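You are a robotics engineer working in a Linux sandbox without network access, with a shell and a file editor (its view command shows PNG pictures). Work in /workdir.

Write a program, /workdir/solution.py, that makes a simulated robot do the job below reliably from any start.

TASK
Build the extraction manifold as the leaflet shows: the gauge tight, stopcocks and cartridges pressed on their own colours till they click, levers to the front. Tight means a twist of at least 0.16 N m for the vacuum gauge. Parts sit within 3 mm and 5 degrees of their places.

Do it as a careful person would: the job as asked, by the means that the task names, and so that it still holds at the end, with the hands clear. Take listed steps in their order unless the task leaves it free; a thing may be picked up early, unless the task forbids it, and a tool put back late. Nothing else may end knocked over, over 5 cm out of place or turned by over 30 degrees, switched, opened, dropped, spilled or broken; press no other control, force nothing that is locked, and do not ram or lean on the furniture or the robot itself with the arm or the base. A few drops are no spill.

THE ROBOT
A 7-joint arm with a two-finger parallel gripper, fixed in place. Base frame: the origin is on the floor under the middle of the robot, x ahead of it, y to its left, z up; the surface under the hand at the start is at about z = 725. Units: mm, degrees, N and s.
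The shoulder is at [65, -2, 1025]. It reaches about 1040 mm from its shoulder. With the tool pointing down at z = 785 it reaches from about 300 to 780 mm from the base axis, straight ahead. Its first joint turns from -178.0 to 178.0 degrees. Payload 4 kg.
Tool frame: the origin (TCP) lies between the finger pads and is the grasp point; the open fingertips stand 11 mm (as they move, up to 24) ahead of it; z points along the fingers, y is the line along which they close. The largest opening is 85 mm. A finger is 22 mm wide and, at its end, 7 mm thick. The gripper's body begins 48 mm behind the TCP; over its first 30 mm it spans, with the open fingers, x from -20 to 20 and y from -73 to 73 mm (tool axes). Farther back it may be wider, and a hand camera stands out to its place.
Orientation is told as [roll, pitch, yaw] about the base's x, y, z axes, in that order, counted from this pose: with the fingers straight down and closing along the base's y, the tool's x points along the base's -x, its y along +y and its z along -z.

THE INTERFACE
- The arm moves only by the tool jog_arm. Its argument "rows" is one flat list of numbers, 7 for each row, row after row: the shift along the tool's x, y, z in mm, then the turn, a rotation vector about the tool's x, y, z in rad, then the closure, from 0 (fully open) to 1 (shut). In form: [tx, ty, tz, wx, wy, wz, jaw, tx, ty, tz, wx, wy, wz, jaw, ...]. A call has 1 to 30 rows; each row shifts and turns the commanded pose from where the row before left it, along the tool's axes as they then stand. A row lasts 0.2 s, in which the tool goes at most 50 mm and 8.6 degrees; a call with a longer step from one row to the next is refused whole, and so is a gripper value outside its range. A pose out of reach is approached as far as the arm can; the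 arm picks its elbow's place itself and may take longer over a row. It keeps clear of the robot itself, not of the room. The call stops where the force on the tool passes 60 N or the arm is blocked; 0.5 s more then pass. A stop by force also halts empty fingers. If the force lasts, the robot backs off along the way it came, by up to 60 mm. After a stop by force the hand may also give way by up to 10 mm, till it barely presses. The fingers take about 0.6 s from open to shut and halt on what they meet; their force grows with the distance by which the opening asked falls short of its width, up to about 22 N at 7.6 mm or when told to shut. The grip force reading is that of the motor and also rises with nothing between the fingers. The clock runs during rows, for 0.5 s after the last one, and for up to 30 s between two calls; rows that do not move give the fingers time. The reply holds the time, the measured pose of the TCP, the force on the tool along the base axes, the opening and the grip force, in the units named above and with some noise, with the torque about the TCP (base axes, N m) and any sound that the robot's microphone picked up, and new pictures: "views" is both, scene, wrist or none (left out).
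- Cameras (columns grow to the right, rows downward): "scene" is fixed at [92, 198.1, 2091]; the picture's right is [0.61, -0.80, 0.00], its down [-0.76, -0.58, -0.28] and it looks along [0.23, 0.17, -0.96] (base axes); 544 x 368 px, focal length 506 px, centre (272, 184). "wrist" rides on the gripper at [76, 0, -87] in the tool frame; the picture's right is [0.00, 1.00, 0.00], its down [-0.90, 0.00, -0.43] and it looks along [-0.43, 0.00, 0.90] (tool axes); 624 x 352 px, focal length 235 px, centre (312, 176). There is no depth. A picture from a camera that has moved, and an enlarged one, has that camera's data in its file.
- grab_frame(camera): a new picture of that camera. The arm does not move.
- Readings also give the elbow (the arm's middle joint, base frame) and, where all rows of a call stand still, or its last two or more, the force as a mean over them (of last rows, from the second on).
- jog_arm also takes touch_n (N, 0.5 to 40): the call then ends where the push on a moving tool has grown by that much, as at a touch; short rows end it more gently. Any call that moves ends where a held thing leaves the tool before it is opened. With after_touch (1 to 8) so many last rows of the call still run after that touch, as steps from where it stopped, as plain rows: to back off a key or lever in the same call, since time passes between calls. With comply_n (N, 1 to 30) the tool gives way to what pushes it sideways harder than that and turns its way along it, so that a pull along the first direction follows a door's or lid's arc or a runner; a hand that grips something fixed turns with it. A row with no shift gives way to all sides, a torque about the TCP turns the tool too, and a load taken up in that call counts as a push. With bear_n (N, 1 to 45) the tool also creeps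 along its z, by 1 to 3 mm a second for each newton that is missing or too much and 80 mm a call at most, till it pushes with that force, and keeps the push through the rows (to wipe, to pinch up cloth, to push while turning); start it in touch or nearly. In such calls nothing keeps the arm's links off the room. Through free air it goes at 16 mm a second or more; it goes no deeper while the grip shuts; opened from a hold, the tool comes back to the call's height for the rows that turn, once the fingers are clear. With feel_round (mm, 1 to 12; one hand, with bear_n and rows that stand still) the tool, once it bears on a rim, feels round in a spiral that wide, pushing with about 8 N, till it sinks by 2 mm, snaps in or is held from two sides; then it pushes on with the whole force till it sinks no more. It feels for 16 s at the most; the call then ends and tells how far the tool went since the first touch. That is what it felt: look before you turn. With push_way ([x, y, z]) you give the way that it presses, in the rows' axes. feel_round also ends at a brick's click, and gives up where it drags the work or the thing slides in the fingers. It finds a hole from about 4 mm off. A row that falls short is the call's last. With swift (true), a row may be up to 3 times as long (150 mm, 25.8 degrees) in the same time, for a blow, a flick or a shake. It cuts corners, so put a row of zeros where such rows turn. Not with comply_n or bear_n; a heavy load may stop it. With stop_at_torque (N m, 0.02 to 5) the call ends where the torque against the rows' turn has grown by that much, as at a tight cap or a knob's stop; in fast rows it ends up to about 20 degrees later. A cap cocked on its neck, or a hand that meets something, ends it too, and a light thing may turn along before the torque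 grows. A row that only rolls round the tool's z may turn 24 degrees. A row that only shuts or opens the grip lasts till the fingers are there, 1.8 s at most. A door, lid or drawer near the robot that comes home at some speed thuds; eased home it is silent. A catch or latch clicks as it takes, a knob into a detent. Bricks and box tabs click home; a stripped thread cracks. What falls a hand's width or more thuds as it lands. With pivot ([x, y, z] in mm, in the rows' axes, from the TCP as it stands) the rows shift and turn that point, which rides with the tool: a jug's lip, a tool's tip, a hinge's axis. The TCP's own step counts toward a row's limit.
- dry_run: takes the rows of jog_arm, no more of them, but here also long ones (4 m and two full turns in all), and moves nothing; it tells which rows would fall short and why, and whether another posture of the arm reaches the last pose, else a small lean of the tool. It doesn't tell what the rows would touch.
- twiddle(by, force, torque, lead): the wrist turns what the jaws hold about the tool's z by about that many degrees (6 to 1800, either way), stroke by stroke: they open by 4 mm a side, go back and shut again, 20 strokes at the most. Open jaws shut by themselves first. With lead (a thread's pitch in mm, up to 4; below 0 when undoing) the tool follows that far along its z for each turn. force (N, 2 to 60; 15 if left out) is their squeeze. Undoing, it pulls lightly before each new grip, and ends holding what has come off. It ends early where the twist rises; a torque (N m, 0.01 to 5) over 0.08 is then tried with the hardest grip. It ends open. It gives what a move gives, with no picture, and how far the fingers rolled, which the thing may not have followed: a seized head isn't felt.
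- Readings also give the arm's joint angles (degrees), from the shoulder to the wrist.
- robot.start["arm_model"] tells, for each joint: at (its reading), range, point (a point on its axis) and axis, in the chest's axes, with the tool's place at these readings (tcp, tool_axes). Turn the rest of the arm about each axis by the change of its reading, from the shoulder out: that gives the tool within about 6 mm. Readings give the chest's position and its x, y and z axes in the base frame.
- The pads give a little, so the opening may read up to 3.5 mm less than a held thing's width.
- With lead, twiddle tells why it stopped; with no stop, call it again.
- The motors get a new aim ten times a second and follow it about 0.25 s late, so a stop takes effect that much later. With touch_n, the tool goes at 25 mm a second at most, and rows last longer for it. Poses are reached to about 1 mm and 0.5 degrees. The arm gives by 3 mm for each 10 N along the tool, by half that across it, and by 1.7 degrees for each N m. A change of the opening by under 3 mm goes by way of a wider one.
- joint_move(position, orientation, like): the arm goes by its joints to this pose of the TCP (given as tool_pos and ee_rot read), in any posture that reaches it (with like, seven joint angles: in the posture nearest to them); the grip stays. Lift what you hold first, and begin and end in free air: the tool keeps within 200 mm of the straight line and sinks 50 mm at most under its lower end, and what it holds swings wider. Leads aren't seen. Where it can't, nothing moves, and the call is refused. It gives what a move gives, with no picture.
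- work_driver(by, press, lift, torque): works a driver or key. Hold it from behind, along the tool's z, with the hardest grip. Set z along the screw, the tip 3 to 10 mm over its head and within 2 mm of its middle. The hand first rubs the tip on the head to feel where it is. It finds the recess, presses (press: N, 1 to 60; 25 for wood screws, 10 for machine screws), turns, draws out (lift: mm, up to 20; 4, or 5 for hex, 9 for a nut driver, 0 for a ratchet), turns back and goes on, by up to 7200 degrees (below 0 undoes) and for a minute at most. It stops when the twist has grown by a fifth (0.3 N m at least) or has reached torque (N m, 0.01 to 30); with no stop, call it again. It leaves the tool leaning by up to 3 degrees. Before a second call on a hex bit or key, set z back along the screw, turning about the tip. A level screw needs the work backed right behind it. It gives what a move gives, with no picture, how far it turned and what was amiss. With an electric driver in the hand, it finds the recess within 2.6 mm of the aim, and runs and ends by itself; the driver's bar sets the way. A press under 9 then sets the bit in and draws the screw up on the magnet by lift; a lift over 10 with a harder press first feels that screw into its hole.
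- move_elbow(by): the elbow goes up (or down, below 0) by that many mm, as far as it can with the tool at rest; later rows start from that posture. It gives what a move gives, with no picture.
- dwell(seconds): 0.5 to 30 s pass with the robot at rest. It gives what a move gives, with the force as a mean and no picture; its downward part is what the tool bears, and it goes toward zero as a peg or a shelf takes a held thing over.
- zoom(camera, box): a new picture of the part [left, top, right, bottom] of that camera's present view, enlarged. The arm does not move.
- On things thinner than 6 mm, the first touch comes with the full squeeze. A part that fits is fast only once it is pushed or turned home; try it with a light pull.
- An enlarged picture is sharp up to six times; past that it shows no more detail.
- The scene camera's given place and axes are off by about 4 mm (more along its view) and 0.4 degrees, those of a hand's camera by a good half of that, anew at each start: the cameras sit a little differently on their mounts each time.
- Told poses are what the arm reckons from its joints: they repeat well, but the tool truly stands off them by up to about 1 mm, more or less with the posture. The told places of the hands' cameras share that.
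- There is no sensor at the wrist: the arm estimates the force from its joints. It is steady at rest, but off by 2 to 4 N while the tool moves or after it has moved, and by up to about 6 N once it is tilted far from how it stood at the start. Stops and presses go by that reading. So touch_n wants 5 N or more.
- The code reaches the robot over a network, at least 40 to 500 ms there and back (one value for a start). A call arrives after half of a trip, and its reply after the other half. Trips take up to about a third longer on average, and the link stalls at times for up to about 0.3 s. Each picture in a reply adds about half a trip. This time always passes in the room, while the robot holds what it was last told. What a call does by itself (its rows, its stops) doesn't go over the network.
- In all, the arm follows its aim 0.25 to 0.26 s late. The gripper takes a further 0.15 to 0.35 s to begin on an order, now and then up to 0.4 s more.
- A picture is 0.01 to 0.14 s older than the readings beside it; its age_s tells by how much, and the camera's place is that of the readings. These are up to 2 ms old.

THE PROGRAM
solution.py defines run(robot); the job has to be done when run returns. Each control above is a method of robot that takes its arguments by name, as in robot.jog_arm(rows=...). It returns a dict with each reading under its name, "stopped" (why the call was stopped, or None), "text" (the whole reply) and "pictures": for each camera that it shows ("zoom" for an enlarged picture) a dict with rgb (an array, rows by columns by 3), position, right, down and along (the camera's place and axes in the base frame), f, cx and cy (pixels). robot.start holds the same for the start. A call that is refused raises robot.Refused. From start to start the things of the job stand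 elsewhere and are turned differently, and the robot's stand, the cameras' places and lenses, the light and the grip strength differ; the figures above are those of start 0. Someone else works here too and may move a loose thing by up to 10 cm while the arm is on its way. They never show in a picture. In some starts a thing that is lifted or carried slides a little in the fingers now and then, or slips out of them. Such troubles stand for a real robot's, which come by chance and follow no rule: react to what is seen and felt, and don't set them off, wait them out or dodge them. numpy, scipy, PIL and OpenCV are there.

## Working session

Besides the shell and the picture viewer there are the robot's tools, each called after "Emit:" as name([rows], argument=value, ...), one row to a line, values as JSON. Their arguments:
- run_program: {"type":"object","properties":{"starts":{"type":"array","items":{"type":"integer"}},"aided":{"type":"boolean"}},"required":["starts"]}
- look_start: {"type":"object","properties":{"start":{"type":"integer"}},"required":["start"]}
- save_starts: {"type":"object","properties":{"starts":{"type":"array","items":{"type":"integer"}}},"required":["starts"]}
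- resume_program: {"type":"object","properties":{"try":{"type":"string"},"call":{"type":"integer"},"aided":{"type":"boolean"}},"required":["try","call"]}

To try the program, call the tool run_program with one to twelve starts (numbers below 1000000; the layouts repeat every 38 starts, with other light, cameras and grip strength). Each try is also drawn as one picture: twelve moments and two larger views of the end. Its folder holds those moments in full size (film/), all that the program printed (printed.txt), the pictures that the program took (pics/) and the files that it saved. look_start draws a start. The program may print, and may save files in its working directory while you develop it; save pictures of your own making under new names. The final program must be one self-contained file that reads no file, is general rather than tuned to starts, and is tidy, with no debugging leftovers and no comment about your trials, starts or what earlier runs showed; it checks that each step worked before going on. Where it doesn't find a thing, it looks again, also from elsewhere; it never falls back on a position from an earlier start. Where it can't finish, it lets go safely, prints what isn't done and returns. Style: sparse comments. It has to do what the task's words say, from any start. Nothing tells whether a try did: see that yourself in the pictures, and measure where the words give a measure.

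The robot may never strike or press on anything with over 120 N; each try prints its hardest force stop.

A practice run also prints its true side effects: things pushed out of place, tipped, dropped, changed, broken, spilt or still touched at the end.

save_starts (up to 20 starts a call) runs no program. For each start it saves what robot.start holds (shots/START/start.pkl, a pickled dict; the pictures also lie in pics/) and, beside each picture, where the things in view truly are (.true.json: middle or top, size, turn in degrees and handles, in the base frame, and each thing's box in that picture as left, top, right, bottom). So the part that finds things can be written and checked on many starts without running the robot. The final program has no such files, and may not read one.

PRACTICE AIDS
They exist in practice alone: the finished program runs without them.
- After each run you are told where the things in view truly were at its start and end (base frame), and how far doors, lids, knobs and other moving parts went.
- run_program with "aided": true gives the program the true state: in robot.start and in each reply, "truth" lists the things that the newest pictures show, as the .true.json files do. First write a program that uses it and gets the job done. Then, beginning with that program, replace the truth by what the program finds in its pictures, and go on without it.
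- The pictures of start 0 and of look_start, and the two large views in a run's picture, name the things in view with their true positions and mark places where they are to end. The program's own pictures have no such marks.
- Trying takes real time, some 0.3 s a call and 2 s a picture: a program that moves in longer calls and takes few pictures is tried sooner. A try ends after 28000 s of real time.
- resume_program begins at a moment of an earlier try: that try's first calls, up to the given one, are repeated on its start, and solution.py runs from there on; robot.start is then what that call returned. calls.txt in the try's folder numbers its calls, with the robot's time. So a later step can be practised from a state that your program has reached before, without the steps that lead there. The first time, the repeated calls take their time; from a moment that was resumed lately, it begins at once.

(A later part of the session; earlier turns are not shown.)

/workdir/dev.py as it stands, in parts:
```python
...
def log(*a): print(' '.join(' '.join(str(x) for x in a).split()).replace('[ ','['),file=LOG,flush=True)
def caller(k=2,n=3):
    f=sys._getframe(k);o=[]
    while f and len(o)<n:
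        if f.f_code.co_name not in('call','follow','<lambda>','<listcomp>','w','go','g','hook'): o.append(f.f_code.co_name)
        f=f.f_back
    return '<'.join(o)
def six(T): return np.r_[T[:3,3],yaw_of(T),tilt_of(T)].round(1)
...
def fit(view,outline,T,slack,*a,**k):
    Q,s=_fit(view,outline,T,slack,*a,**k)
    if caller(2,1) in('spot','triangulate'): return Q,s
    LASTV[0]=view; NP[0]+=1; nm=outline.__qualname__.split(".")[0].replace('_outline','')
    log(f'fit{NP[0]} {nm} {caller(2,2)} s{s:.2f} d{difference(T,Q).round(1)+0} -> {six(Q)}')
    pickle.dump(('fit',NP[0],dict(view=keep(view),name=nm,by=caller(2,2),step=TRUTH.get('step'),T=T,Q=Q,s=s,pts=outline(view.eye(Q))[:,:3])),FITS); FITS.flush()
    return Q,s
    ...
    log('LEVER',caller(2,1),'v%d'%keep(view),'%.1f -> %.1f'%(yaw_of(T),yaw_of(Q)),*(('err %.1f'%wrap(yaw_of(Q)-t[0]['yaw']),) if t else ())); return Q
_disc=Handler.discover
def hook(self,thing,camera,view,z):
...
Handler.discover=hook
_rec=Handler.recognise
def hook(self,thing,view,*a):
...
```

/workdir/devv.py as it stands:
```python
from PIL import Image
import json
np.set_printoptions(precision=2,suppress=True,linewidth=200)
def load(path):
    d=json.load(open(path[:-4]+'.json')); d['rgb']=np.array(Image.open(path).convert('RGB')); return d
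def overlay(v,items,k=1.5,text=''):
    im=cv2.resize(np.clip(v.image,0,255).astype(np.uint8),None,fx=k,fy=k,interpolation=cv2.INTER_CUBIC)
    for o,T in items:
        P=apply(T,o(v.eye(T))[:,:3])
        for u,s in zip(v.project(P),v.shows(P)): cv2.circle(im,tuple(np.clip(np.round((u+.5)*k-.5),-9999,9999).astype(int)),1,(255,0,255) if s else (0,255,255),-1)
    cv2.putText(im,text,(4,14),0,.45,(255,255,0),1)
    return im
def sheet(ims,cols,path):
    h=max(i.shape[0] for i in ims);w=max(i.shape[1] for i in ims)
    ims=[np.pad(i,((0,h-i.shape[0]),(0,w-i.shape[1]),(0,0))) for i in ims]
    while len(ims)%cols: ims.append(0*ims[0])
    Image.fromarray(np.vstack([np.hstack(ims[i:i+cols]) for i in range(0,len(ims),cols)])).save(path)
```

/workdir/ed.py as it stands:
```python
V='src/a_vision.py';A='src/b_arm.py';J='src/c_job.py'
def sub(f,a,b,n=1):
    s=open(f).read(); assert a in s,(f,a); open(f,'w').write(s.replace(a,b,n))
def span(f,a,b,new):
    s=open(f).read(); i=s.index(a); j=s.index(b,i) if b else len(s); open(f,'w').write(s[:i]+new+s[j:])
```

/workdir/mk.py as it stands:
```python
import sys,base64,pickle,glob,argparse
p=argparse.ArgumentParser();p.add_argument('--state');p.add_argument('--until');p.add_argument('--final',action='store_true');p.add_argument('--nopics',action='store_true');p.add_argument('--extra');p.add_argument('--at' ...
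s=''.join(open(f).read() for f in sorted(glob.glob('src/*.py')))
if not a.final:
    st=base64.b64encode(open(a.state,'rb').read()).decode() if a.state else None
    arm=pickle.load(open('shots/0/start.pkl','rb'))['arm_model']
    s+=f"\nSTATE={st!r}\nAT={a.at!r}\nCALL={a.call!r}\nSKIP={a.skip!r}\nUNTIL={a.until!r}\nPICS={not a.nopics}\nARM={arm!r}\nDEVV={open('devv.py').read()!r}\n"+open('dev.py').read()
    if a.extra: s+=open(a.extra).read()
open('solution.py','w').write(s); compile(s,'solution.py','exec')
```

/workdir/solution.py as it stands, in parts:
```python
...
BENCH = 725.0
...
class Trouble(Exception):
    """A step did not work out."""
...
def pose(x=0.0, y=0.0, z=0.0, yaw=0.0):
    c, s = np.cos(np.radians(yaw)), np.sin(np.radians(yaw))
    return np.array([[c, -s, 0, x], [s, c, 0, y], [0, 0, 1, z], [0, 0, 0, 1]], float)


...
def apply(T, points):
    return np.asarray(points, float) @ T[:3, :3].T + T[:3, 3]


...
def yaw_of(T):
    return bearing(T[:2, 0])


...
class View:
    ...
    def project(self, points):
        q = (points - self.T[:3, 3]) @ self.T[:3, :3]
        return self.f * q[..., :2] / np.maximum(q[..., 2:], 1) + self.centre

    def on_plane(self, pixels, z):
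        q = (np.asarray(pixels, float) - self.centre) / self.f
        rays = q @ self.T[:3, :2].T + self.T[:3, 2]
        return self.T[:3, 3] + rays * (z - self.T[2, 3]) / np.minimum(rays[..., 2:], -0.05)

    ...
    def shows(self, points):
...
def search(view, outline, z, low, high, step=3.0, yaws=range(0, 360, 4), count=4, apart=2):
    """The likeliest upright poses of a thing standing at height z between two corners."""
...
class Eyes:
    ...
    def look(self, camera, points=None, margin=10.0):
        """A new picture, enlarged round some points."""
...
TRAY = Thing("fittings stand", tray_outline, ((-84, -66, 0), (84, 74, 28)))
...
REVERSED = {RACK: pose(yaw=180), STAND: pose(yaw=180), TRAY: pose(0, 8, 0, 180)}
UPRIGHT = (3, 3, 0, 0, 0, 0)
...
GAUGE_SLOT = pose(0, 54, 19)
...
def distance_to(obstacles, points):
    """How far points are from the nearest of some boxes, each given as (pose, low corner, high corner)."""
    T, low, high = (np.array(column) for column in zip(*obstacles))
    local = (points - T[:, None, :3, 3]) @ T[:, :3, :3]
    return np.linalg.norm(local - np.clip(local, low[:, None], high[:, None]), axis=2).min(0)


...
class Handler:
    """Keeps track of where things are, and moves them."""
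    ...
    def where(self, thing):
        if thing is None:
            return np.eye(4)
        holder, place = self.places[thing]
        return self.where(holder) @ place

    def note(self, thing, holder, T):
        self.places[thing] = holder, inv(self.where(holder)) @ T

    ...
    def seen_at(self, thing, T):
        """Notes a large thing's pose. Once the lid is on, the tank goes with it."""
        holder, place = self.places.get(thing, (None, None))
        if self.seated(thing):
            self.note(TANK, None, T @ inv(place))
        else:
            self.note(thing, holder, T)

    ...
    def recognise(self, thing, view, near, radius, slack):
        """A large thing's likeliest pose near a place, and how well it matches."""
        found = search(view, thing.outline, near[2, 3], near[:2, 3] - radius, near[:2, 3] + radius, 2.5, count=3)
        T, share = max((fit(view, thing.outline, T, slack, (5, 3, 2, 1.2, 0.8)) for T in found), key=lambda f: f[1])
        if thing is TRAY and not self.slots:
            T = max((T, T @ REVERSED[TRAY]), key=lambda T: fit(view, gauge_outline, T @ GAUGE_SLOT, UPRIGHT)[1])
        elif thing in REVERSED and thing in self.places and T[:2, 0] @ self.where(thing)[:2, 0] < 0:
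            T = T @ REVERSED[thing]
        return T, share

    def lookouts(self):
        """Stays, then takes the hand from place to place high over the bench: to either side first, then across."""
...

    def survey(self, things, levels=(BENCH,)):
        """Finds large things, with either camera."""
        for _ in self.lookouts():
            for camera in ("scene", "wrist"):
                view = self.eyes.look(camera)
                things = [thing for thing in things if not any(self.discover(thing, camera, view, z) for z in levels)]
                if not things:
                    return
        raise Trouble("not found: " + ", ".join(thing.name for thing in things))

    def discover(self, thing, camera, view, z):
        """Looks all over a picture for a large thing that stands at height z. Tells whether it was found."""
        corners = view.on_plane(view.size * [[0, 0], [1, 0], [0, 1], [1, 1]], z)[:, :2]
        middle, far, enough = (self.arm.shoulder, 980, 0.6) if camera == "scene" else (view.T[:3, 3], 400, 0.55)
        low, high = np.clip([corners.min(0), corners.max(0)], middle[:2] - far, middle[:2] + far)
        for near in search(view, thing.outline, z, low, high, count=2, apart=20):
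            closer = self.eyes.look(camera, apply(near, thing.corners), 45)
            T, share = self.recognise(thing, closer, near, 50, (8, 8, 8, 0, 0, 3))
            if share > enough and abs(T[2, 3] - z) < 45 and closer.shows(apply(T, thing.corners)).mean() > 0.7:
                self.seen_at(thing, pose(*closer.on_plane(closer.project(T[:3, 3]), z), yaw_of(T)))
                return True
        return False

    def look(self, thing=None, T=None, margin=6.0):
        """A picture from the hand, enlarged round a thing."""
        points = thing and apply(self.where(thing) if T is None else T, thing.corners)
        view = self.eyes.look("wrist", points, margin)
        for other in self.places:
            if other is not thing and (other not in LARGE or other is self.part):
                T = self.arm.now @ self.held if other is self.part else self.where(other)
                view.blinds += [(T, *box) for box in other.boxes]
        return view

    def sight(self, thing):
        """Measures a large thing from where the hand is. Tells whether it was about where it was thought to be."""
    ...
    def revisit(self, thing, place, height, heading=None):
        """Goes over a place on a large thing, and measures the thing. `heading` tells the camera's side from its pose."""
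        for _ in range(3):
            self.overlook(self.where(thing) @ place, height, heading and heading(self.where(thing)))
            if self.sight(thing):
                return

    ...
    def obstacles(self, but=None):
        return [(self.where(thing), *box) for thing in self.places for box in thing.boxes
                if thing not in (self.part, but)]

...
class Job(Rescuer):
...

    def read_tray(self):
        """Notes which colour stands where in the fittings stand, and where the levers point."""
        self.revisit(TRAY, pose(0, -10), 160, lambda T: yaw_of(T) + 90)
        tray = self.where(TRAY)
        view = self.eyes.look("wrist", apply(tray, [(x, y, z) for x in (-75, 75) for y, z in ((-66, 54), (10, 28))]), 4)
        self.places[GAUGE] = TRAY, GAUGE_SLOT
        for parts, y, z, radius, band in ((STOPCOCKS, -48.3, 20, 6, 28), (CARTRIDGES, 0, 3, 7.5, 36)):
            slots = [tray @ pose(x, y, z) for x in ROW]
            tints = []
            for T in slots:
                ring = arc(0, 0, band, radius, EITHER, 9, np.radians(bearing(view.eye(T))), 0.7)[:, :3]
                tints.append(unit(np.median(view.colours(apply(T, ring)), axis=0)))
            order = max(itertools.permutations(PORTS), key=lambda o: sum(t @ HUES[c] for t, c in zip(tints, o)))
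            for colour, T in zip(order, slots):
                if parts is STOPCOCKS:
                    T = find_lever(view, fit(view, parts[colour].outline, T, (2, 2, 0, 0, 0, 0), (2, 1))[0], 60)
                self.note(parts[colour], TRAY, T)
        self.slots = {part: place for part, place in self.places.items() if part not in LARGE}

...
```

Emit:
run_program(starts=[59,385,459,504])

```text
start 59: the program ran to its end; ended at 46 s after 36 calls; force stops 0; side effects: none; picture: runs/040_start59/film.png
truly, at the start (base frame, mm): vacuum tank middle [479.0, 453.0, 771.0], turned -6.0 degrees; grey tube rack middle [272.0, 533.0, 760.0], turned -134.0 degrees; collection tube middle [129.0, 686.0, 763.0], turned -33.0 degrees; collection tube middle [164.0, 663.0, 763.0], turned -33.0 degrees; collection tube middle [199.0, 640.0, 763.0], turned -33.0 degrees; collection tube middle [235.0, 617.0, 763.0], turned -33.0 degrees; manifold lid middle [249.0, 853.0, 739.0], turned 13.0 degrees; red stopcock middle [649.0, 241.0, 762.0], turned -44.0 degrees; red cartridge middle [672.0, 305.0, 763.0], turned -59.0 degrees; yellow stopcock middle [605.0, 316.0, 762.0], turned -79.0 degrees; yellow cartridge middle [715.0, 233.0, 763.0], turned -59.0 degrees; green stopcock middle [671.0, 204.0, 762.0], turned -29.0 degrees; green cartridge middle [651.0, 341.0, 763.0], turned -59.0 degrees; blue stopcock middle [627.0, 279.0, 762.0], turned -69.0 degrees; blue cartridge middle [694.0, 269.0, 763.0], turned -59.0 degrees; vacuum gauge middle [730.0, 315.0, 760.0], turned -59.0 degrees
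truly, at the end (base frame, mm): vacuum tank middle [479.0, 453.0, 771.0], turned -6.0 degrees; grey tube rack middle [272.0, 533.0, 760.0], turned -134.0 degrees; collection tube middle [129.0, 686.0, 763.0], turned -33.0 degrees; collection tube middle [164.0, 663.0, 763.0], turned -33.0 degrees; collection tube middle [199.0, 640.0, 763.0], turned -33.0 degrees; collection tube middle [235.0, 617.0, 763.0], turned -33.0 degrees; manifold lid middle [249.0, 853.0, 739.0], turned 13.0 degrees; red stopcock middle [649.0, 241.0, 762.0], turned -44.0 degrees; red cartridge middle [672.0, 305.0, 763.0], turned -59.0 degrees; yellow stopcock middle [605.0, 316.0, 762.0], turned -79.0 degrees; yellow cartridge middle [715.0, 233.0, 763.0], turned -59.0 degrees; green stopcock middle [671.0, 204.0, 762.0], turned -29.0 degrees; green cartridge middle [651.0, 341.0, 763.0], turned -59.0 degrees; blue stopcock middle [627.0, 279.0, 762.0], turned -69.0 degrees; blue cartridge middle [694.0, 269.0, 763.0], turned -59.0 degrees; vacuum gauge middle [730.0, 315.0, 760.0], turned -59.0 degrees
The manifold is built.

start 385: the program ran to its end; ended at 53 s after 61 calls; force stops 0; side effects: none; picture: runs/040_start385/film.png
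truly, at the start (base frame, mm): vacuum tank middle [368.0, 447.0, 771.0], turned -21.0 degrees; grey tube rack middle [17.0, 647.0, 760.0], turned -65.0 degrees; collection tube middle [104.0, 706.0, 763.0], turned -47.0 degrees; collection tube middle [132.0, 676.0, 763.0], turned -47.0 degrees; collection tube middle [161.0, 645.0, 763.0], turned -47.0 degrees; collection tube middle [190.0, 614.0, 763.0], turned -47.0 degrees; manifold lid middle [257.0, 704.0, 739.0], turned -31.0 degrees; red stopcock middle [663.0, 246.0, 762.0], turned -9.0 degrees; red cartridge middle [645.0, 312.0, 763.0], turned -24.0 degrees; yellow stopcock middle [583.0, 281.0, 762.0], turned -44.0 degrees; yellow cartridge middle [721.0, 278.0, 763.0], turned -24.0 degrees; green stopcock middle [703.0, 229.0, 762.0], turned 6.0 degrees; green cartridge middle [606.0, 328.0, 763.0], turned -24.0 degrees; blue stopcock middle [623.0, 264.0, 762.0], turned -34.0 degrees; blue cartridge middle [683.0, 295.0, 763.0], turned -24.0 degrees; vacuum gauge middle [686.0, 352.0, 760.0], turned -24.0 degrees
truly, at the end (base frame, mm): vacuum tank middle [368.0, 447.0, 771.0], turned -21.0 degrees; grey tube rack middle [17.0, 647.0, 760.0], turned -65.0 degrees; collection tube middle [104.0, 706.0, 763.0], turned -47.0 degrees; collection tube middle [132.0, 676.0, 763.0], turned -47.0 degrees; collection tube middle [161.0, 645.0, 763.0], turned -47.0 degrees; collection tube middle [190.0, 614.0, 763.0], turned -47.0 degrees; manifold lid middle [257.0, 704.0, 739.0], turned -31.0 degrees; red stopcock middle [663.0, 246.0, 762.0], turned -9.0 degrees; red cartridge middle [645.0, 312.0, 763.0], turned -24.0 degrees; yellow stopcock middle [583.0, 281.0, 762.0], turned -44.0 degrees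; yellow cartridge middle [721.0, 278.0, 763.0], turned -24.0 degrees; green stopcock middle [703.0, 229.0, 762.0], turned 6.0 degrees; green cartridge middle [606.0, 328.0, 763.0], turned -24.0 degrees; blue stopcock middle [623.0, 264.0, 762.0], turned -34.0 degrees; blue cartridge middle [683.0, 295.0, 763.0], turned -24.0 degrees; vacuum gauge middle [686.0, 352.0, 760.0], turned -24.0 degrees
The manifold is built.

start 459: the program ran to its end; ended at 80 s after 63 calls; force stops 0; side effects: none; picture: runs/040_start459/film.png
truly, at the start (base frame, mm): vacuum tank middle [480.0, 381.0, 771.0], turned -145.0 degrees; grey tube rack middle [92.0, 536.0, 760.0], turned -47.0 degrees; collection tube middle [83.0, 651.0, 763.0], turned -37.0 degrees; collection tube middle [117.0, 626.0, 763.0], turned -37.0 degrees; collection tube middle [151.0, 601.0, 763.0], turned -37.0 degrees; collection tube middle [185.0, 576.0, 763.0], turned -37.0 degrees; manifold lid middle [283.0, 435.0, 739.0], turned -146.0 degrees; red stopcock middle [580.0, 199.0, 762.0], turned -38.0 degrees; red cartridge middle [596.0, 265.0, 763.0], turned -53.0 degrees; yellow stopcock middle [527.0, 269.0, 762.0], turned -73.0 degrees; yellow cartridge middle [646.0, 198.0, 763.0], turned -53.0 degrees; green stopcock middle [606.0, 165.0, 762.0], turned -23.0 degrees; green cartridge middle [570.0, 299.0, 763.0], turned -53.0 degrees; blue stopcock middle [553.0, 234.0, 762.0], turned -63.0 degrees; blue cartridge middle [621.0, 232.0, 763.0], turned -53.0 degrees; vacuum gauge middle [651.0, 281.0, 760.0], turned -53.0 degrees
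truly, at the end (base frame, mm): vacuum tank middle [480.0, 381.0, 771.0], turned -145.0 degrees; grey tube rack middle [92.0, 536.0, 760.0], turned -47.0 degrees; collection tube middle [83.0, 651.0, 763.0], turned -37.0 degrees; collection tube middle [117.0, 626.0, 763.0], turned -37.0 degrees; collection tube middle [151.0, 601.0, 763.0], turned -37.0 degrees; collection tube middle [185.0, 576.0, 763.0], turned -37.0 degrees; manifold lid middle [283.0, 435.0, 739.0], turned -146.0 degrees; red stopcock middle [580.0, 199.0, 762.0], turned -38.0 degrees; red cartridge middle [596.0, 265.0, 763.0], turned -53.0 degrees; yellow stopcock middle [527.0, 269.0, 762.0], turned -73.0 degrees; yellow cartridge middle [646.0, 198.0, 763.0], turned -53.0 degrees; green stopcock middle [606.0, 165.0, 762.0], turned -23.0 degrees; green cartridge middle [570.0, 299.0, 763.0], turned -53.0 degrees; blue stopcock middle [553.0, 234.0, 762.0], turned -63.0 degrees; blue cartridge middle [621.0, 232.0, 763.0], turned -53.0 degrees; vacuum gauge middle [651.0, 281.0, 760.0], turned -53.0 degrees
The manifold is built.

start 504: the program ran to its end; ended at 120 s after 97 calls; force stops 0; side effects: none; picture: runs/040_start504/film.png
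truly, at the start (base frame, mm): vacuum tank middle [340.0, 320.0, 771.0], turned 96.0 degrees; grey tube rack middle [43.0, 484.0, 760.0], turned 155.0 degrees; collection tube middle [154.0, 573.0, 763.0], turned -61.0 degrees; collection tube middle [175.0, 537.0, 763.0], turned -61.0 degrees; collection tube middle [195.0, 500.0, 763.0], turned -61.0 degrees; collection tube middle [216.0, 464.0, 763.0], turned -61.0 degrees; manifold lid middle [271.0, 692.0, 739.0], turned -30.0 degrees; red stopcock middle [606.0, 193.0, 762.0], turned -23.0 degrees; red cartridge middle [605.0, 261.0, 763.0], turned -38.0 degrees; yellow stopcock middle [538.0, 247.0, 762.0], turned -58.0 degrees; yellow cartridge middle [671.0, 209.0, 763.0], turned -38.0 degrees; green stopcock middle [640.0, 167.0, 762.0], turned -8.0 degrees; green cartridge middle [572.0, 287.0, 763.0], turned -38.0 degrees; blue stopcock middle [572.0, 220.0, 762.0], turned -48.0 degrees; blue cartridge middle [638.0, 235.0, 763.0], turned -38.0 degrees; vacuum gauge middle [655.0, 290.0, 760.0], turned -38.0 degrees
truly, at the end (base frame, mm): vacuum tank middle [340.0, 320.0, 771.0], turned 96.0 degrees; grey tube rack middle [43.0, 484.0, 760.0], turned 155.0 degrees; collection tube middle [154.0, 573.0, 763.0], turned -61.0 degrees; collection tube middle [175.0, 537.0, 763.0], turned -61.0 degrees; collection tube middle [195.0, 500.0, 763.0], turned -61.0 degrees; collection tube middle [216.0, 464.0, 763.0], turned -61.0 degrees; manifold lid middle [271.0, 692.0, 739.0], turned -30.0 degrees; red stopcock middle [606.0, 193.0, 762.0], turned -23.0 degrees; red cartridge middle [605.0, 261.0, 763.0], turned -38.0 degrees; yellow stopcock middle [538.0, 247.0, 762.0], turned -58.0 degrees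; yellow cartridge middle [671.0, 209.0, 763.0], turned -38.0 degrees; green stopcock middle [640.0, 167.0, 762.0], turned -8.0 degrees; green cartridge middle [572.0, 287.0, 763.0], turned -38.0 degrees; blue stopcock middle [572.0, 220.0, 762.0], turned -48.0 degrees; blue cartridge middle [638.0, 235.0, 763.0], turned -38.0 degrees; vacuum gauge middle [655.0, 290.0, 760.0], turned -38.0 degrees
The manifold is built.
```

```bash
cd /workdir && for n in 59 385 459 504; do echo "--- $n"; grep -E "RECOG|DISCOVER.*True|!!!|END|>> .*(short|stop)" runs/040_start$n/log.txt | awk '{ if ($0 ~ /RECOG/) { match($0,/ s[0-9.]+/); s=substr($0,RSTART+2,RLENGTH-2); if (s+0>0.3) print } else print }' | cut -c1-130; done
```

```text
--- 59
RECOG tank wrist s0.89 c0.80 vis0.94 [443.9 453.3 721.2 -6.9 0. ]
DISCOVER tank wrist True [443.3 450.2 725. -6.9 0. ] 2s
RECOG fittings stand wrist s0.95 c0.71 vis0.75 [686.5 286.3 721.6 120.4 0. ]
DISCOVER fittings stand wrist True [683.9 284.9 725. 120.4 0. ] 1s
RECOG tube stand wrist s0.58 c0.63 vis1.00 [641.7 260. 723.6 120.4 0. ]
DISCOVER tube stand wrist True [640.8 259.5 725. 120.4 0. ] 1s
RECOG rack wrist s0.81 c0.87 vis0.88 [269.6 530.3 720.4 45.5 0. ]
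DISCOVER rack wrist True [266.9 529.3 725. 45.5 0. ] 1s
RECOG lid wrist s0.94 c0.91 vis1.00 [247.2 852.3 719. 12.4 0. ]
DISCOVER lid wrist True [244. 846.2 725. 12.4 0. ] 2s
RECOG tank wrist s0.94 c0.90 vis1.00 [445. 461.3 722.4 -6.5 0. ]
RECOG tank wrist s0.73 c0.86 vis1.00 [450.9 456.4 722.6 -6.4 0. ]
RECOG fittings stand wrist s0.87 c0.87 vis1.00 [683.2 287.2 725. -59.5 0. ]
END real 51
--- 385
RECOG tank wrist s0.84 c0.79 vis0.66 [335.1 457.3 724.3 -20.3 0. ]
RECOG fittings stand wrist s0.88 c0.72 vis0.75 [662. 302.7 725.8 -23.3 0. ]
DISCOVER fittings stand wrist True [662.7 302.9 725. -23.3 0. ] 1s
RECOG tube stand wrist s0.38 c0.42 vis0.75 [338.1 429.3 723.7 159.7 0. ]
RECOG tank wrist s0.48 c0.38 vis0.75 [337.4 460. 726. 159.7 0. ]
RECOG rack wrist s0.79 c0.96 vis1.00 [15.4 646.3 725.1 115.2 0. ]
DISCOVER rack wrist True [15.4 646.3 725. 115.2 0. ] 1s
RECOG tube stand wrist s0.95 c0.90 vis0.88 [144.7 659.3 726.3 -46.4 0. ]
DISCOVER tube stand wrist True [145.3 660. 725. -46.4 0. ] 1s
RECOG lid wrist s0.88 c0.67 vis0.62 [257. 706.5 722.6 -30. 0. ]
RECOG lid wrist s0.37 c0.32 vis0.56 [184. 747.8 723.3 150.1 0. ]
RECOG lid wrist s0.90 c0.93 vis1.00 [256.9 702.8 724.9 -30.7 0. ]
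DISCOVER lid wrist True [256.8 702.8 725. -30.7 0. ] 2s
RECOG tank wrist s0.87 c0.79 vis1.00 [337.2 457.7 726.6 -20.4 0. ]
DISCOVER tank wrist True [337.9 457.1 725. -20.4 0. ] 2s
END real 75
--- 459
RECOG tank wrist s0.98 c0.89 vis1.00 [504.3 396.7 727.5 -145.8 0. ]
DISCOVER tank wrist True [505.9 396.9 725. -145.8 0. ] 2s
RECOG fittings stand wrist s0.90 c0.82 vis0.62 [603.9 244.5 727.9 -53.4 0. ]
RECOG rack wrist s0.32 c0.31 vis1.00 [604.1 244.6 718.9 126.5 0. ]
RECOG tube stand wrist s0.43 c0.30 vis1.00 [532. 407.9 721.3 34.2 0. ]
RECOG tube stand wrist s0.35 c0.29 vis1.00 [530.2 407.6 724.8 34.2 0. ]
RECOG lid wrist s0.99 c0.94 vis1.00 [280.6 433. 727.3 -145.9 0. ]
DISCOVER lid wrist True [280.9 433.4 725. -145.9 0. ] 2s
RECOG rack wrist s0.36 c0.07 vis1.00 [184.3 -10.7 725.7 -92.1 0. ]
RECOG rack wrist s0.31 c0.20 vis1.00 [300.7 66.6 721.5 -175.8 0. ]
RECOG rack wrist s0.83 c0.93 vis1.00 [90.7 532.4 727.6 -46.9 0. ]
DISCOVER rack wrist True [91.9 533.2 725. -46.9 0. ] 2s
RECOG tube stand wrist s0.96 c0.91 vis1.00 [133.2 609.5 728. 143.1 0. ]
DISCOVER tube stand wrist True [134.8 611. 725. 143.1 0. ] 1s
RECOG fittings stand wrist s0.37 c0.40 vis1.00 [-142.3 712.9 724.4 -45.3 0. ]
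RECOG fittings stand wrist s0.36 c0.12 vis0.75 [137.6 615.7 724.9 143.1 0. ]
RECOG fittings stand wrist s0.31 c0.35 vis1.00 [248.6 458.9 733. 34.1 0. ]
RECOG fittings stand wrist s0.39 c0.38 vis0.88 [540.4 630. 735. 133.8 0. ]
RECOG fittings stand wrist s0.78 c0.66 vis1.00 [604. 248.5 727.6 -53.4 0. ]
DISCOVER fittings stand wrist True [605. 247.1 725. -53.4 0. ] 1s
RECOG tank wrist s0.87 c0.92 vis0.94 [509.9 396.8 727.6 -145.9 0. ]
END real 85
--- 504
RECOG tank wrist s0.83 c0.58 vis0.56 [348. 287.4 724.9 96.8 0. ]
RECOG rack wrist s0.97 c0.94 vis1.00 [46.2 483. 724.4 -25.2 0. ]
DISCOVER rack wrist True [46.1 482.9 725. -25.2 0. ] 2s
RECOG tube stand wrist s0.96 c0.90 vis1.00 [187.1 517.6 725.7 -60.3 0. ]
DISCOVER tube stand wrist True [187.4 517.8 725. -60.3 0. ] 1s
RECOG lid wrist s0.97 c0.79 vis0.50 [272.9 691.1 725.1 -29.5 0. ]
RECOG lid wrist s0.34 c0.30 vis1.00 [202.4 735.6 721.2 150.4 0. ]
RECOG fittings stand wrist s0.35 c0.33 vis1.00 [616.8 -81.1 727.1 135.2 0. ]
RECOG tank wrist s0.75 c0.46 vis0.56 [347.8 287.7 725.2 96.8 0. ]
RECOG fittings stand wrist s0.36 c0.27 vis0.75 [220. 536.8 723.8 119.8 0. ]
RECOG lid wrist s0.67 c0.43 vis0.75 [273.1 692. 724.7 -29.1 0. ]
DISCOVER lid wrist True [272.9 691.8 725. -29.1 0. ] 2s
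RECOG tank wrist s0.87 c0.52 vis0.44 [346.6 288.1 726.4 96.6 0. ]
RECOG fittings stand wrist s0.34 c0.14 vis1.00 [249.5 653.1 730.8 -29.4 0. ]
RECOG fittings stand wrist s0.43 c0.56 vis1.00 [304. 1019.8 735.6 139.3 0. ]
RECOG tank wrist s0.97 c0.88 vis0.98 [346.9 286.3 726. 96.5 0. ]
DISCOVER tank wrist True [347.3 285.5 725. 96.5 0. ] 2s
RECOG fittings stand wrist s0.60 c0.50 vis0.75 [513.2 700.6 722.4 44.8 0. ]
DISCOVER fittings stand wrist True [511. 699.9 725. 44.8 0. ] 3s
RECOG tank wrist s0.96 c0.89 vis1.00 [341.6 286.8 725.2 96.6 0. ]
RECOG fittings stand wrist s0.37 c0.37 vis1.00 [638.9 -85.1 724.8 45.2 0. ]
RECOG fittings stand wrist s0.37 c0.28 vis0.75 [217.2 538.2 723.1 119.7 0. ]
RECOG fittings stand wrist s0.32 c0.14 vis1.00 [246.7 653.9 730.8 -29.5 0. ]
RECOG fittings stand wrist s0.41 c0.56 vis1.00 [303. 1021.6 734.9 139. 0. ]
RECOG fittings stand wrist s0.50 c0.47 vis0.75 [517.3 720.4 726.9 41.9 0. ]
RECOG fittings stand wrist s0.72 c0.60 vis0.75 [621.5 249.5 725.1 -38.2 0. ]
DISCOVER fittings stand wrist True [621.6 249.5 725. -38.2 0. ] 2s
END real 131
```

```bash
cd /workdir && python3 - <<'E'
from ed import *
span(J,"    def survey(self, things","    def look(self, thing=None",'''    def survey(self, things, levels=(BENCH,)):
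        """Finds large things, with either camera. Where no picture shows one clearly, its best match counts."""
        doubtful = {thing: [] for thing in things}
        for camera in (camera for _ in self.lookouts() for camera in ("scene", "wrist")):
            view = self.eyes.look(camera)
            for thing in list(doubtful):
                for T, share in self.candidates(thing, camera, view, levels):
                    doubtful[thing].append((T, share))
                    if share > 0.7:
                        self.seen_at(thing, T)
                        del doubtful[thing]
                        break
            if not doubtful:
                break
        for thing, found in doubtful.items():
            if not found:
                raise Trouble(f"the {thing.name} can't be found")
            self.seen_at(thing, max(found, key=lambda f: f[1])[0])

    def candidates(self, thing, camera, view, levels):
        """Poses, with their shares, at which a picture may show a large thing."""
        corners = view.on_plane(view.size * [[0, 0], [1, 0], [0, 1], [1, 1]], BENCH)[:, :2]
        middle, far = (self.arm.shoulder[:2], 980) if camera == "scene" else (view.T[:2, 3], 400)
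        low, high = np.clip([corners.min(0), corners.max(0)], middle - far, middle + far)
        for z in levels:
            for near in search(view, thing.outline, z, low, high, count=2, apart=20):
                closer = self.eyes.look(camera, apply(near, thing.corners), 45)
                T, share = self.recognise(thing, closer, near, 50, (8, 8, 8, 0, 0, 3))
                place = closer.on_plane(closer.project(T[:3, 3]), z)
                taken = any(distance_to([obstacle], place + (0, 0, 2))[0] == 0 for obstacle in self.obstacles(thing))
                if share > 0.45 and abs(T[2, 3] - z) < 45 and closer.shows(apply(T, thing.corners)).mean() > 0.7 and not taken:
                    yield pose(*place, yaw_of(T)), share

''')
span(J,"        if thing is TRAY and not self.slots:","        return T, share\n\n    def lookouts",'''        if thing in REVERSED and thing in self.places and T[:2, 0] @ self.where(thing)[:2, 0] < 0:
            T = T @ REVERSED[thing]
''')
sub(J,'''    def read_tray(self):
        """Notes which colour stands where in the fittings stand, and where the levers point."""
''','''    def orient_tray(self):
        """Tells the back of the fittings stand from its front by the gauge."""
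        self.revisit(TRAY, pose(), 200)
        view, T = self.eyes.look("wrist", apply(self.where(TRAY), TRAY.corners), 20), self.where(TRAY)
        ways = [(way, fit(view, gauge_outline, way @ GAUGE_SLOT, UPRIGHT, (6, 4, 2.5, 1.5, 0.8))[1]) for way in (T, T @ REVERSED[TRAY])]
        T, share = max(ways, key=lambda way: way[1])
        if share < 0.3:
            self.survey([TRAY])
            raise Trouble("the gauge doesn't show")
        self.note(TRAY, None, T)

    def read_tray(self):
        """Notes which colour stands where in the fittings stand, and where the levers point."""
        self.orient_tray()
''')
span('dev.py',"_disc=Handler.discover","_rec=Handler.recognise",'''_sv=Handler.survey
def hook(self,things,*a):
    t=time.time(); _sv(self,things,*a)
    for th in things: log('SURVEYED',th.name,six(self.where(th)),'%.0fs'%(time.time()-t))
Handler.survey=hook
''')
E
cat > tmp/x_blind.py <<'E'

_d2=Handler.candidates
def hook(self,thing,camera,view,z): return _d2(self,thing,camera,view,z) if camera=='wrist' or BLIND not in (0,1) else ()
Handler.candidates=hook
BLIND=0
E
python3 mk.py --until "reading the colours"; grep -c "" solution.py
```

```text
2017
```

Emit:
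run_program(starts=[59,419,522,435,507], aided=true)

```text
start 59: the program ran to its end; ended at 53 s after 53 calls; force stops 0; side effects: none; picture: runs/041_start59/film.png
truly, at the start (base frame, mm): vacuum tank middle [479.0, 453.0, 771.0], turned -6.0 degrees; grey tube rack middle [272.0, 533.0, 760.0], turned -134.0 degrees; collection tube middle [129.0, 686.0, 763.0], turned -33.0 degrees; collection tube middle [164.0, 663.0, 763.0], turned -33.0 degrees; collection tube middle [199.0, 640.0, 763.0], turned -33.0 degrees; collection tube middle [235.0, 617.0, 763.0], turned -33.0 degrees; manifold lid middle [249.0, 853.0, 739.0], turned 13.0 degrees; red stopcock middle [649.0, 241.0, 762.0], turned -44.0 degrees; red cartridge middle [672.0, 305.0, 763.0], turned -59.0 degrees; yellow stopcock middle [605.0, 316.0, 762.0], turned -79.0 degrees; yellow cartridge middle [715.0, 233.0, 763.0], turned -59.0 degrees; green stopcock middle [671.0, 204.0, 762.0], turned -29.0 degrees; green cartridge middle [651.0, 341.0, 763.0], turned -59.0 degrees; blue stopcock middle [627.0, 279.0, 762.0], turned -69.0 degrees; blue cartridge middle [694.0, 269.0, 763.0], turned -59.0 degrees; vacuum gauge middle [730.0, 315.0, 760.0], turned -59.0 degrees
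truly, at the end (base frame, mm): vacuum tank middle [479.0, 453.0, 771.0], turned -6.0 degrees; grey tube rack middle [272.0, 533.0, 760.0], turned -134.0 degrees; collection tube middle [129.0, 686.0, 763.0], turned -33.0 degrees; collection tube middle [164.0, 663.0, 763.0], turned -33.0 degrees; collection tube middle [199.0, 640.0, 763.0], turned -33.0 degrees; collection tube middle [235.0, 617.0, 763.0], turned -33.0 degrees; manifold lid middle [249.0, 853.0, 739.0], turned 13.0 degrees; red stopcock middle [649.0, 241.0, 762.0], turned -44.0 degrees; red cartridge middle [672.0, 305.0, 763.0], turned -59.0 degrees; yellow stopcock middle [605.0, 316.0, 762.0], turned -79.0 degrees; yellow cartridge middle [715.0, 233.0, 763.0], turned -59.0 degrees; green stopcock middle [671.0, 204.0, 762.0], turned -29.0 degrees; green cartridge middle [651.0, 341.0, 763.0], turned -59.0 degrees; blue stopcock middle [627.0, 279.0, 762.0], turned -69.0 degrees; blue cartridge middle [694.0, 269.0, 763.0], turned -59.0 degrees; vacuum gauge middle [730.0, 315.0, 760.0], turned -59.0 degrees
The manifold is built.

start 419: the program ran to its end; ended at 42 s after 27 calls; force stops 0; side effects: none; picture: runs/041_start419/film.png
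truly, at the start (base frame, mm): vacuum tank middle [318.0, 547.0, 771.0], turned 134.0 degrees; grey tube rack middle [197.0, 361.0, 760.0], turned 147.0 degrees; collection tube middle [77.0, 624.0, 763.0], turned -48.0 degrees; collection tube middle [106.0, 593.0, 763.0], turned -48.0 degrees; collection tube middle [134.0, 562.0, 763.0], turned -48.0 degrees; collection tube middle [162.0, 531.0, 763.0], turned -48.0 degrees; manifold lid middle [193.0, 777.0, 739.0], turned 64.0 degrees; red stopcock middle [494.0, 120.0, 762.0], turned -22.0 degrees; red cartridge middle [491.0, 188.0, 763.0], turned -37.0 degrees; yellow stopcock middle [425.0, 172.0, 762.0], turned -57.0 degrees; yellow cartridge middle [558.0, 138.0, 763.0], turned -37.0 degrees; green stopcock middle [529.0, 95.0, 762.0], turned -7.0 degrees; green cartridge middle [458.0, 213.0, 763.0], turned -37.0 degrees; blue stopcock middle [459.0, 146.0, 762.0], turned -47.0 degrees; blue cartridge middle [525.0, 163.0, 763.0], turned -37.0 degrees; vacuum gauge middle [541.0, 219.0, 760.0], turned -37.0 degrees
truly, at the end (base frame, mm): vacuum tank middle [318.0, 547.0, 771.0], turned 134.0 degrees; grey tube rack middle [197.0, 361.0, 760.0], turned 147.0 degrees; collection tube middle [77.0, 624.0, 763.0], turned -48.0 degrees; collection tube middle [106.0, 593.0, 763.0], turned -48.0 degrees; collection tube middle [134.0, 562.0, 763.0], turned -48.0 degrees; collection tube middle [162.0, 531.0, 763.0], turned -48.0 degrees; manifold lid middle [193.0, 777.0, 739.0], turned 64.0 degrees; red stopcock middle [494.0, 120.0, 762.0], turned -22.0 degrees; red cartridge middle [491.0, 188.0, 763.0], turned -37.0 degrees; yellow stopcock middle [425.0, 172.0, 762.0], turned -57.0 degrees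; yellow cartridge middle [558.0, 138.0, 763.0], turned -37.0 degrees; green stopcock middle [529.0, 95.0, 762.0], turned -7.0 degrees; green cartridge middle [458.0, 213.0, 763.0], turned -37.0 degrees; blue stopcock middle [459.0, 146.0, 762.0], turned -47.0 degrees; blue cartridge middle [525.0, 163.0, 763.0], turned -37.0 degrees; vacuum gauge middle [541.0, 219.0, 760.0], turned -37.0 degrees
The manifold is built.

start 522: the program ran to its end; ended at 35 s after 22 calls; force stops 0; side effects: none; picture: runs/041_start522/film.png
truly, at the start (base frame, mm): vacuum tank middle [394.0, 384.0, 771.0], turned -132.0 degrees; grey tube rack middle [18.0, 527.0, 760.0], turned -48.0 degrees; collection tube middle [55.0, 618.0, 763.0], turned -44.0 degrees; collection tube middle [85.0, 588.0, 763.0], turned -44.0 degrees; collection tube middle [115.0, 559.0, 763.0], turned -44.0 degrees; collection tube middle [146.0, 530.0, 763.0], turned -44.0 degrees; manifold lid middle [236.0, 651.0, 739.0], turned -75.0 degrees; red stopcock middle [500.0, 222.0, 762.0], turned -41.0 degrees; red cartridge middle [519.0, 287.0, 763.0], turned -56.0 degrees; yellow stopcock middle [451.0, 294.0, 762.0], turned -76.0 degrees; yellow cartridge middle [566.0, 218.0, 763.0], turned -56.0 degrees; green stopcock middle [525.0, 187.0, 762.0], turned -26.0 degrees; green cartridge middle [496.0, 322.0, 763.0], turned -56.0 degrees; blue stopcock middle [475.0, 258.0, 762.0], turned -66.0 degrees; blue cartridge middle [543.0, 253.0, 763.0], turned -56.0 degrees; vacuum gauge middle [576.0, 300.0, 760.0], turned -56.0 degrees
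truly, at the end (base frame, mm): vacuum tank middle [394.0, 384.0, 771.0], turned -132.0 degrees; grey tube rack middle [18.0, 527.0, 760.0], turned -48.0 degrees; collection tube middle [55.0, 618.0, 763.0], turned -44.0 degrees; collection tube middle [85.0, 588.0, 763.0], turned -44.0 degrees; collection tube middle [115.0, 559.0, 763.0], turned -44.0 degrees; collection tube middle [146.0, 530.0, 763.0], turned -44.0 degrees; manifold lid middle [236.0, 651.0, 739.0], turned -75.0 degrees; red stopcock middle [500.0, 222.0, 762.0], turned -41.0 degrees; red cartridge middle [519.0, 287.0, 763.0], turned -56.0 degrees; yellow stopcock middle [451.0, 294.0, 762.0], turned -76.0 degrees; yellow cartridge middle [566.0, 218.0, 763.0], turned -56.0 degrees; green stopcock middle [525.0, 187.0, 762.0], turned -26.0 degrees; green cartridge middle [496.0, 322.0, 763.0], turned -56.0 degrees; blue stopcock middle [475.0, 258.0, 762.0], turned -66.0 degrees; blue cartridge middle [543.0, 253.0, 763.0], turned -56.0 degrees; vacuum gauge middle [576.0, 300.0, 760.0], turned -56.0 degrees
The manifold is built.

start 435: the program ran to its end; ended at 31 s after 25 calls; force stops 0; side effects: none; picture: runs/041_start435/film.png
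truly, at the start (base frame, mm): vacuum tank middle [609.0, 185.0, 771.0], turned 70.0 degrees; grey tube rack middle [475.0, 489.0, 760.0], turned -102.0 degrees; collection tube middle [571.0, 551.0, 763.0], turned -86.0 degrees; collection tube middle [574.0, 509.0, 763.0], turned -86.0 degrees; collection tube middle [577.0, 467.0, 763.0], turned -86.0 degrees; collection tube middle [580.0, 425.0, 763.0], turned -86.0 degrees; manifold lid middle [745.0, 522.0, 739.0], turned -39.0 degrees; red stopcock middle [495.0, -134.0, 762.0], turned -86.0 degrees; red cartridge middle [555.0, -102.0, 763.0], turned -101.0 degrees; yellow stopcock middle [512.0, -49.0, 762.0], turned -121.0 degrees; yellow cartridge middle [539.0, -184.0, 763.0], turned -101.0 degrees; green stopcock middle [487.0, -177.0, 762.0], turned -71.0 degrees; green cartridge middle [563.0, -61.0, 763.0], turned -101.0 degrees; blue stopcock middle [503.0, -91.0, 762.0], turned -111.0 degrees; blue cartridge middle [547.0, -143.0, 763.0], turned -101.0 degrees; vacuum gauge middle [604.0, -133.0, 760.0], turned -101.0 degrees
truly, at the end (base frame, mm): vacuum tank middle [609.0, 185.0, 771.0], turned 70.0 degrees; grey tube rack middle [475.0, 489.0, 760.0], turned -102.0 degrees; collection tube middle [571.0, 551.0, 763.0], turned -86.0 degrees; collection tube middle [574.0, 509.0, 763.0], turned -86.0 degrees; collection tube middle [577.0, 467.0, 763.0], turned -86.0 degrees; collection tube middle [580.0, 425.0, 763.0], turned -86.0 degrees; manifold lid middle [745.0, 522.0, 739.0], turned -39.0 degrees; red stopcock middle [495.0, -134.0, 762.0], turned -86.0 degrees; red cartridge middle [555.0, -102.0, 763.0], turned -101.0 degrees; yellow stopcock middle [512.0, -49.0, 762.0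], turned -121.0 degrees; yellow cartridge middle [539.0, -184.0, 763.0], turned -101.0 degrees; green stopcock middle [487.0, -177.0, 762.0], turned -71.0 degrees; green cartridge middle [563.0, -61.0, 763.0], turned -101.0 degrees; blue stopcock middle [503.0, -91.0, 762.0], turned -111.0 degrees; blue cartridge middle [547.0, -143.0, 763.0], turned -101.0 degrees; vacuum gauge middle [604.0, -133.0, 760.0], turned -101.0 degrees
The manifold is built.

start 507: the program ran to its end; ended at 26 s after 27 calls; force stops 0; side effects: none; picture: runs/041_start507/film.png
truly, at the start (base frame, mm): vacuum tank middle [231.0, 436.0, 771.0], turned -171.0 degrees; grey tube rack middle [-24.0, 532.0, 760.0], turned -40.0 degrees; collection tube middle [88.0, 691.0, 763.0], turned -65.0 degrees; collection tube middle [106.0, 652.0, 763.0], turned -65.0 degrees; collection tube middle [123.0, 614.0, 763.0], turned -65.0 degrees; collection tube middle [141.0, 576.0, 763.0], turned -65.0 degrees; manifold lid middle [231.0, 829.0, 739.0], turned -146.0 degrees; red stopcock middle [423.0, 261.0, 762.0], turned -56.0 degrees; red cartridge middle [459.0, 319.0, 763.0], turned -71.0 degrees; yellow stopcock middle [395.0, 343.0, 762.0], turned -91.0 degrees; yellow cartridge middle [486.0, 240.0, 763.0], turned -71.0 degrees; green stopcock middle [438.0, 221.0, 762.0], turned -41.0 degrees; green cartridge middle [445.0, 359.0, 763.0], turned -71.0 degrees; blue stopcock middle [409.0, 303.0, 762.0], turned -81.0 degrees; blue cartridge middle [472.0, 280.0, 763.0], turned -71.0 degrees; vacuum gauge middle [517.0, 317.0, 760.0], turned -71.0 degrees
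truly, at the end (base frame, mm): vacuum tank middle [231.0, 436.0, 771.0], turned -171.0 degrees; grey tube rack middle [-24.0, 532.0, 760.0], turned -40.0 degrees; collection tube middle [88.0, 691.0, 763.0], turned -65.0 degrees; collection tube middle [106.0, 652.0, 763.0], turned -65.0 degrees; collection tube middle [123.0, 614.0, 763.0], turned -65.0 degrees; collection tube middle [141.0, 576.0, 763.0], turned -65.0 degrees; manifold lid middle [231.0, 829.0, 739.0], turned -146.0 degrees; red stopcock middle [423.0, 261.0, 762.0], turned -56.0 degrees; red cartridge middle [459.0, 319.0, 763.0], turned -71.0 degrees; yellow stopcock middle [395.0, 343.0, 762.0], turned -91.0 degrees; yellow cartridge middle [486.0, 240.0, 763.0], turned -71.0 degrees; green stopcock middle [438.0, 221.0, 762.0], turned -41.0 degrees; green cartridge middle [445.0, 359.0, 763.0], turned -71.0 degrees; blue stopcock middle [409.0, 303.0, 762.0], turned -81.0 degrees; blue cartridge middle [472.0, 280.0, 763.0], turned -71.0 degrees; vacuum gauge middle [517.0, 317.0, 760.0], turned -71.0 degrees
The manifold is built.
```

```bash
cd /workdir && for n in 59 419 522 435 507; do echo "--- $n"; grep -E "RECOG.* s(0\.[4-9]|1)|orient_tray|!!!|END|LEVER" runs/041_start$n/log.txt | grep -v "^#" | sed -E 's/ d\[.*//; s/LEVER read_tray v[0-9]+.*err/lever/' | cut -c1-75 | paste -sd';' ; done
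```

```text
--- 59
RECOG tank scene s0.44 c0.67 vis1.00 [427.4 463.7 713.2 -6.4 0. ];RECOG tube stand scene s0.55 c0.87 vis1.00 [168.2 658. 715. 146.7 0. ];RECOG lid scene s0.82 c0.96 vis1.00 [237.5 860.4 714. 12.9 0. ];RECOG tank wrist s0.89 c0.79 vis0.94 [443.9 453.2 721.3 -6.9 0. ];RECOG fittings stand wrist s0.93 c0.87 vis0.75 [679.6 282.2 721.6 -59.6 0. ;RECOG tube stand wrist s0.60 c0.64 vis1.00 [641.7 259.9 723.6 120.4 0. ];RECOG tube stand scene s0.58 c0.88 vis1.00 [168.6 658.1 714.7 146.7 0. ];RECOG tube stand scene s0.49 c0.88 vis1.00 [168.3 658.1 715. 146.7 0. ];RECOG rack wrist s0.85 c0.88 vis0.88 [269.5 530.2 720.4 -134.5 0. ];RECOG tube stand wrist s0.96 c0.89 vis1.00 [178. 647.8 722.2 146.9 0. ];RECOG tank wrist s0.91 c0.90 vis1.00 [444.8 461.3 722.5 -6.5 0. ];RECOG tank wrist s0.74 c0.86 vis1.00 [450.8 456.5 722.8 -6.4 0. ];RECOG fittings stand wrist s0.96 c0.93 vis1.00 [683.3 287. 725. -59.5 0. ];fit104 gauge orient_tray<read_tray s0.96;fit105 gauge orient_tray<read_tray s0.10;lever -0.0;lever -0.0;lever -0.4;lever -0.3;END real 60
--- 419
RECOG tank scene s0.68 c0.85 vis1.00 [342.4 532.5 726.6 133.4 0. ];RECOG fittings stand scene s0.53 c0.71 vis1.00 [508. 186.5 722.6 -37. 0. ];RECOG rack scene s0.89 c0.90 vis1.00 [200.6 370.5 722.1 147.4 0. ];RECOG tube stand scene s0.90 c0.78 vis1.00 [123.5 587. 723.5 132.3 0. ];RECOG lid scene s0.92 c0.95 vis1.00 [194.6 787.1 729.8 63.6 0. ];RECOG tank wrist s0.83 c0.79 vis1.00 [336.8 522.6 726.3 133.9 0. ];RECOG fittings stand wrist s0.83 c0.82 vis0.75 [503.8 175.4 725.5 -36.8 0. ;fit35 gauge orient_tray<read_tray s0.90;fit36 gauge orient_tray<read_tray s0.08;lever 0.7;lever 0.5;lever 0.1;lever 0.2;END real 42
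--- 522
RECOG tank scene s0.94 c0.86 vis1.00 [416. 407.4 722. -132.5 0. ];RECOG fittings stand scene s0.80 c0.76 vis1.00 [529.4 269.2 722.1 -56. 0. ];RECOG rack scene s0.96 c0.98 vis0.88 [17.5 527.9 724. -47.9 0. ];RECOG tube stand scene s0.96 c0.94 vis1.00 [100.7 574.3 722.5 -44.2 0. ];RECOG lid scene s0.99 c0.96 vis1.00 [237.8 650.7 722.1 -74.9 0. ];RECOG tank wrist s0.92 c0.90 vis0.98 [418.7 405.9 722.8 -132.4 0. ];RECOG tank wrist s0.89 c0.89 vis0.94 [415.8 410.5 723. -132.5 0. ];RECOG fittings stand wrist s0.87 c0.87 vis1.00 [530.9 268.9 725. -56. 0. ];fit32 gauge orient_tray<read_tray s0.97;fit33 gauge orient_tray<read_tray s0.04;lever 0.3;lever 0.1;lever 0.1;lever 0.2;END real 36
--- 435
RECOG tank scene s0.78 c0.80 vis1.00 [594.1 157.4 731.5 70. 0. ];RECOG rack scene s0.95 c0.85 vis1.00 [472.3 492.8 726. 77.7 0. ];RECOG tube stand scene s0.91 c0.86 vis1.00 [570.8 492.1 735.4 -86.3 0. ];RECOG lid scene s0.86 c0.95 vis1.00 [743.5 526.1 726.8 -38.6 0. ];RECOG fittings stand wrist s0.88 c0.79 vis1.00 [552.4 -123.2 729.9 -101.1 0;fit29 gauge orient_tray<read_tray s0.89;fit30 gauge orient_tray<read_tray s0.06;lever 0.5;lever 0.2;lever 0.1;lever 0.2;END real 35
--- 507
RECOG tank scene s0.97 c0.94 vis1.00 [266.1 428.8 725.2 -171.5 0. ];RECOG fittings stand scene s0.55 c0.83 vis1.00 [468.5 285.9 726.8 -70.8 0. ;RECOG rack scene s0.84 c0.75 vis1.00 [-23.2 522.5 719.6 -39.8 0. ];RECOG tube stand scene s0.49 c0.53 vis1.00 [425.5 271. 728.5 -70.9 0. ];RECOG lid scene s0.85 c0.96 vis1.00 [235. 815.7 722.3 -145.8 0. ];RECOG fittings stand wrist s0.83 c0.78 vis1.00 [468. 301.7 726.7 -70.8 0. ];RECOG tube stand wrist s0.88 c0.82 vis1.00 [117.3 634. 727.8 -65.4 0. ];RECOG tank wrist s0.97 c0.90 vis0.91 [265.9 442.7 726. -171.5 0. ];fit38 gauge orient_tray<read_tray s0.97;fit39 gauge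 orient_tray<read_tray s0.06;lever 0.8;lever 0.4;lever 0.4;lever 0.5;END real 31
```

```bash
cd /workdir && python3 mk.py
```

```text
(no output)
```

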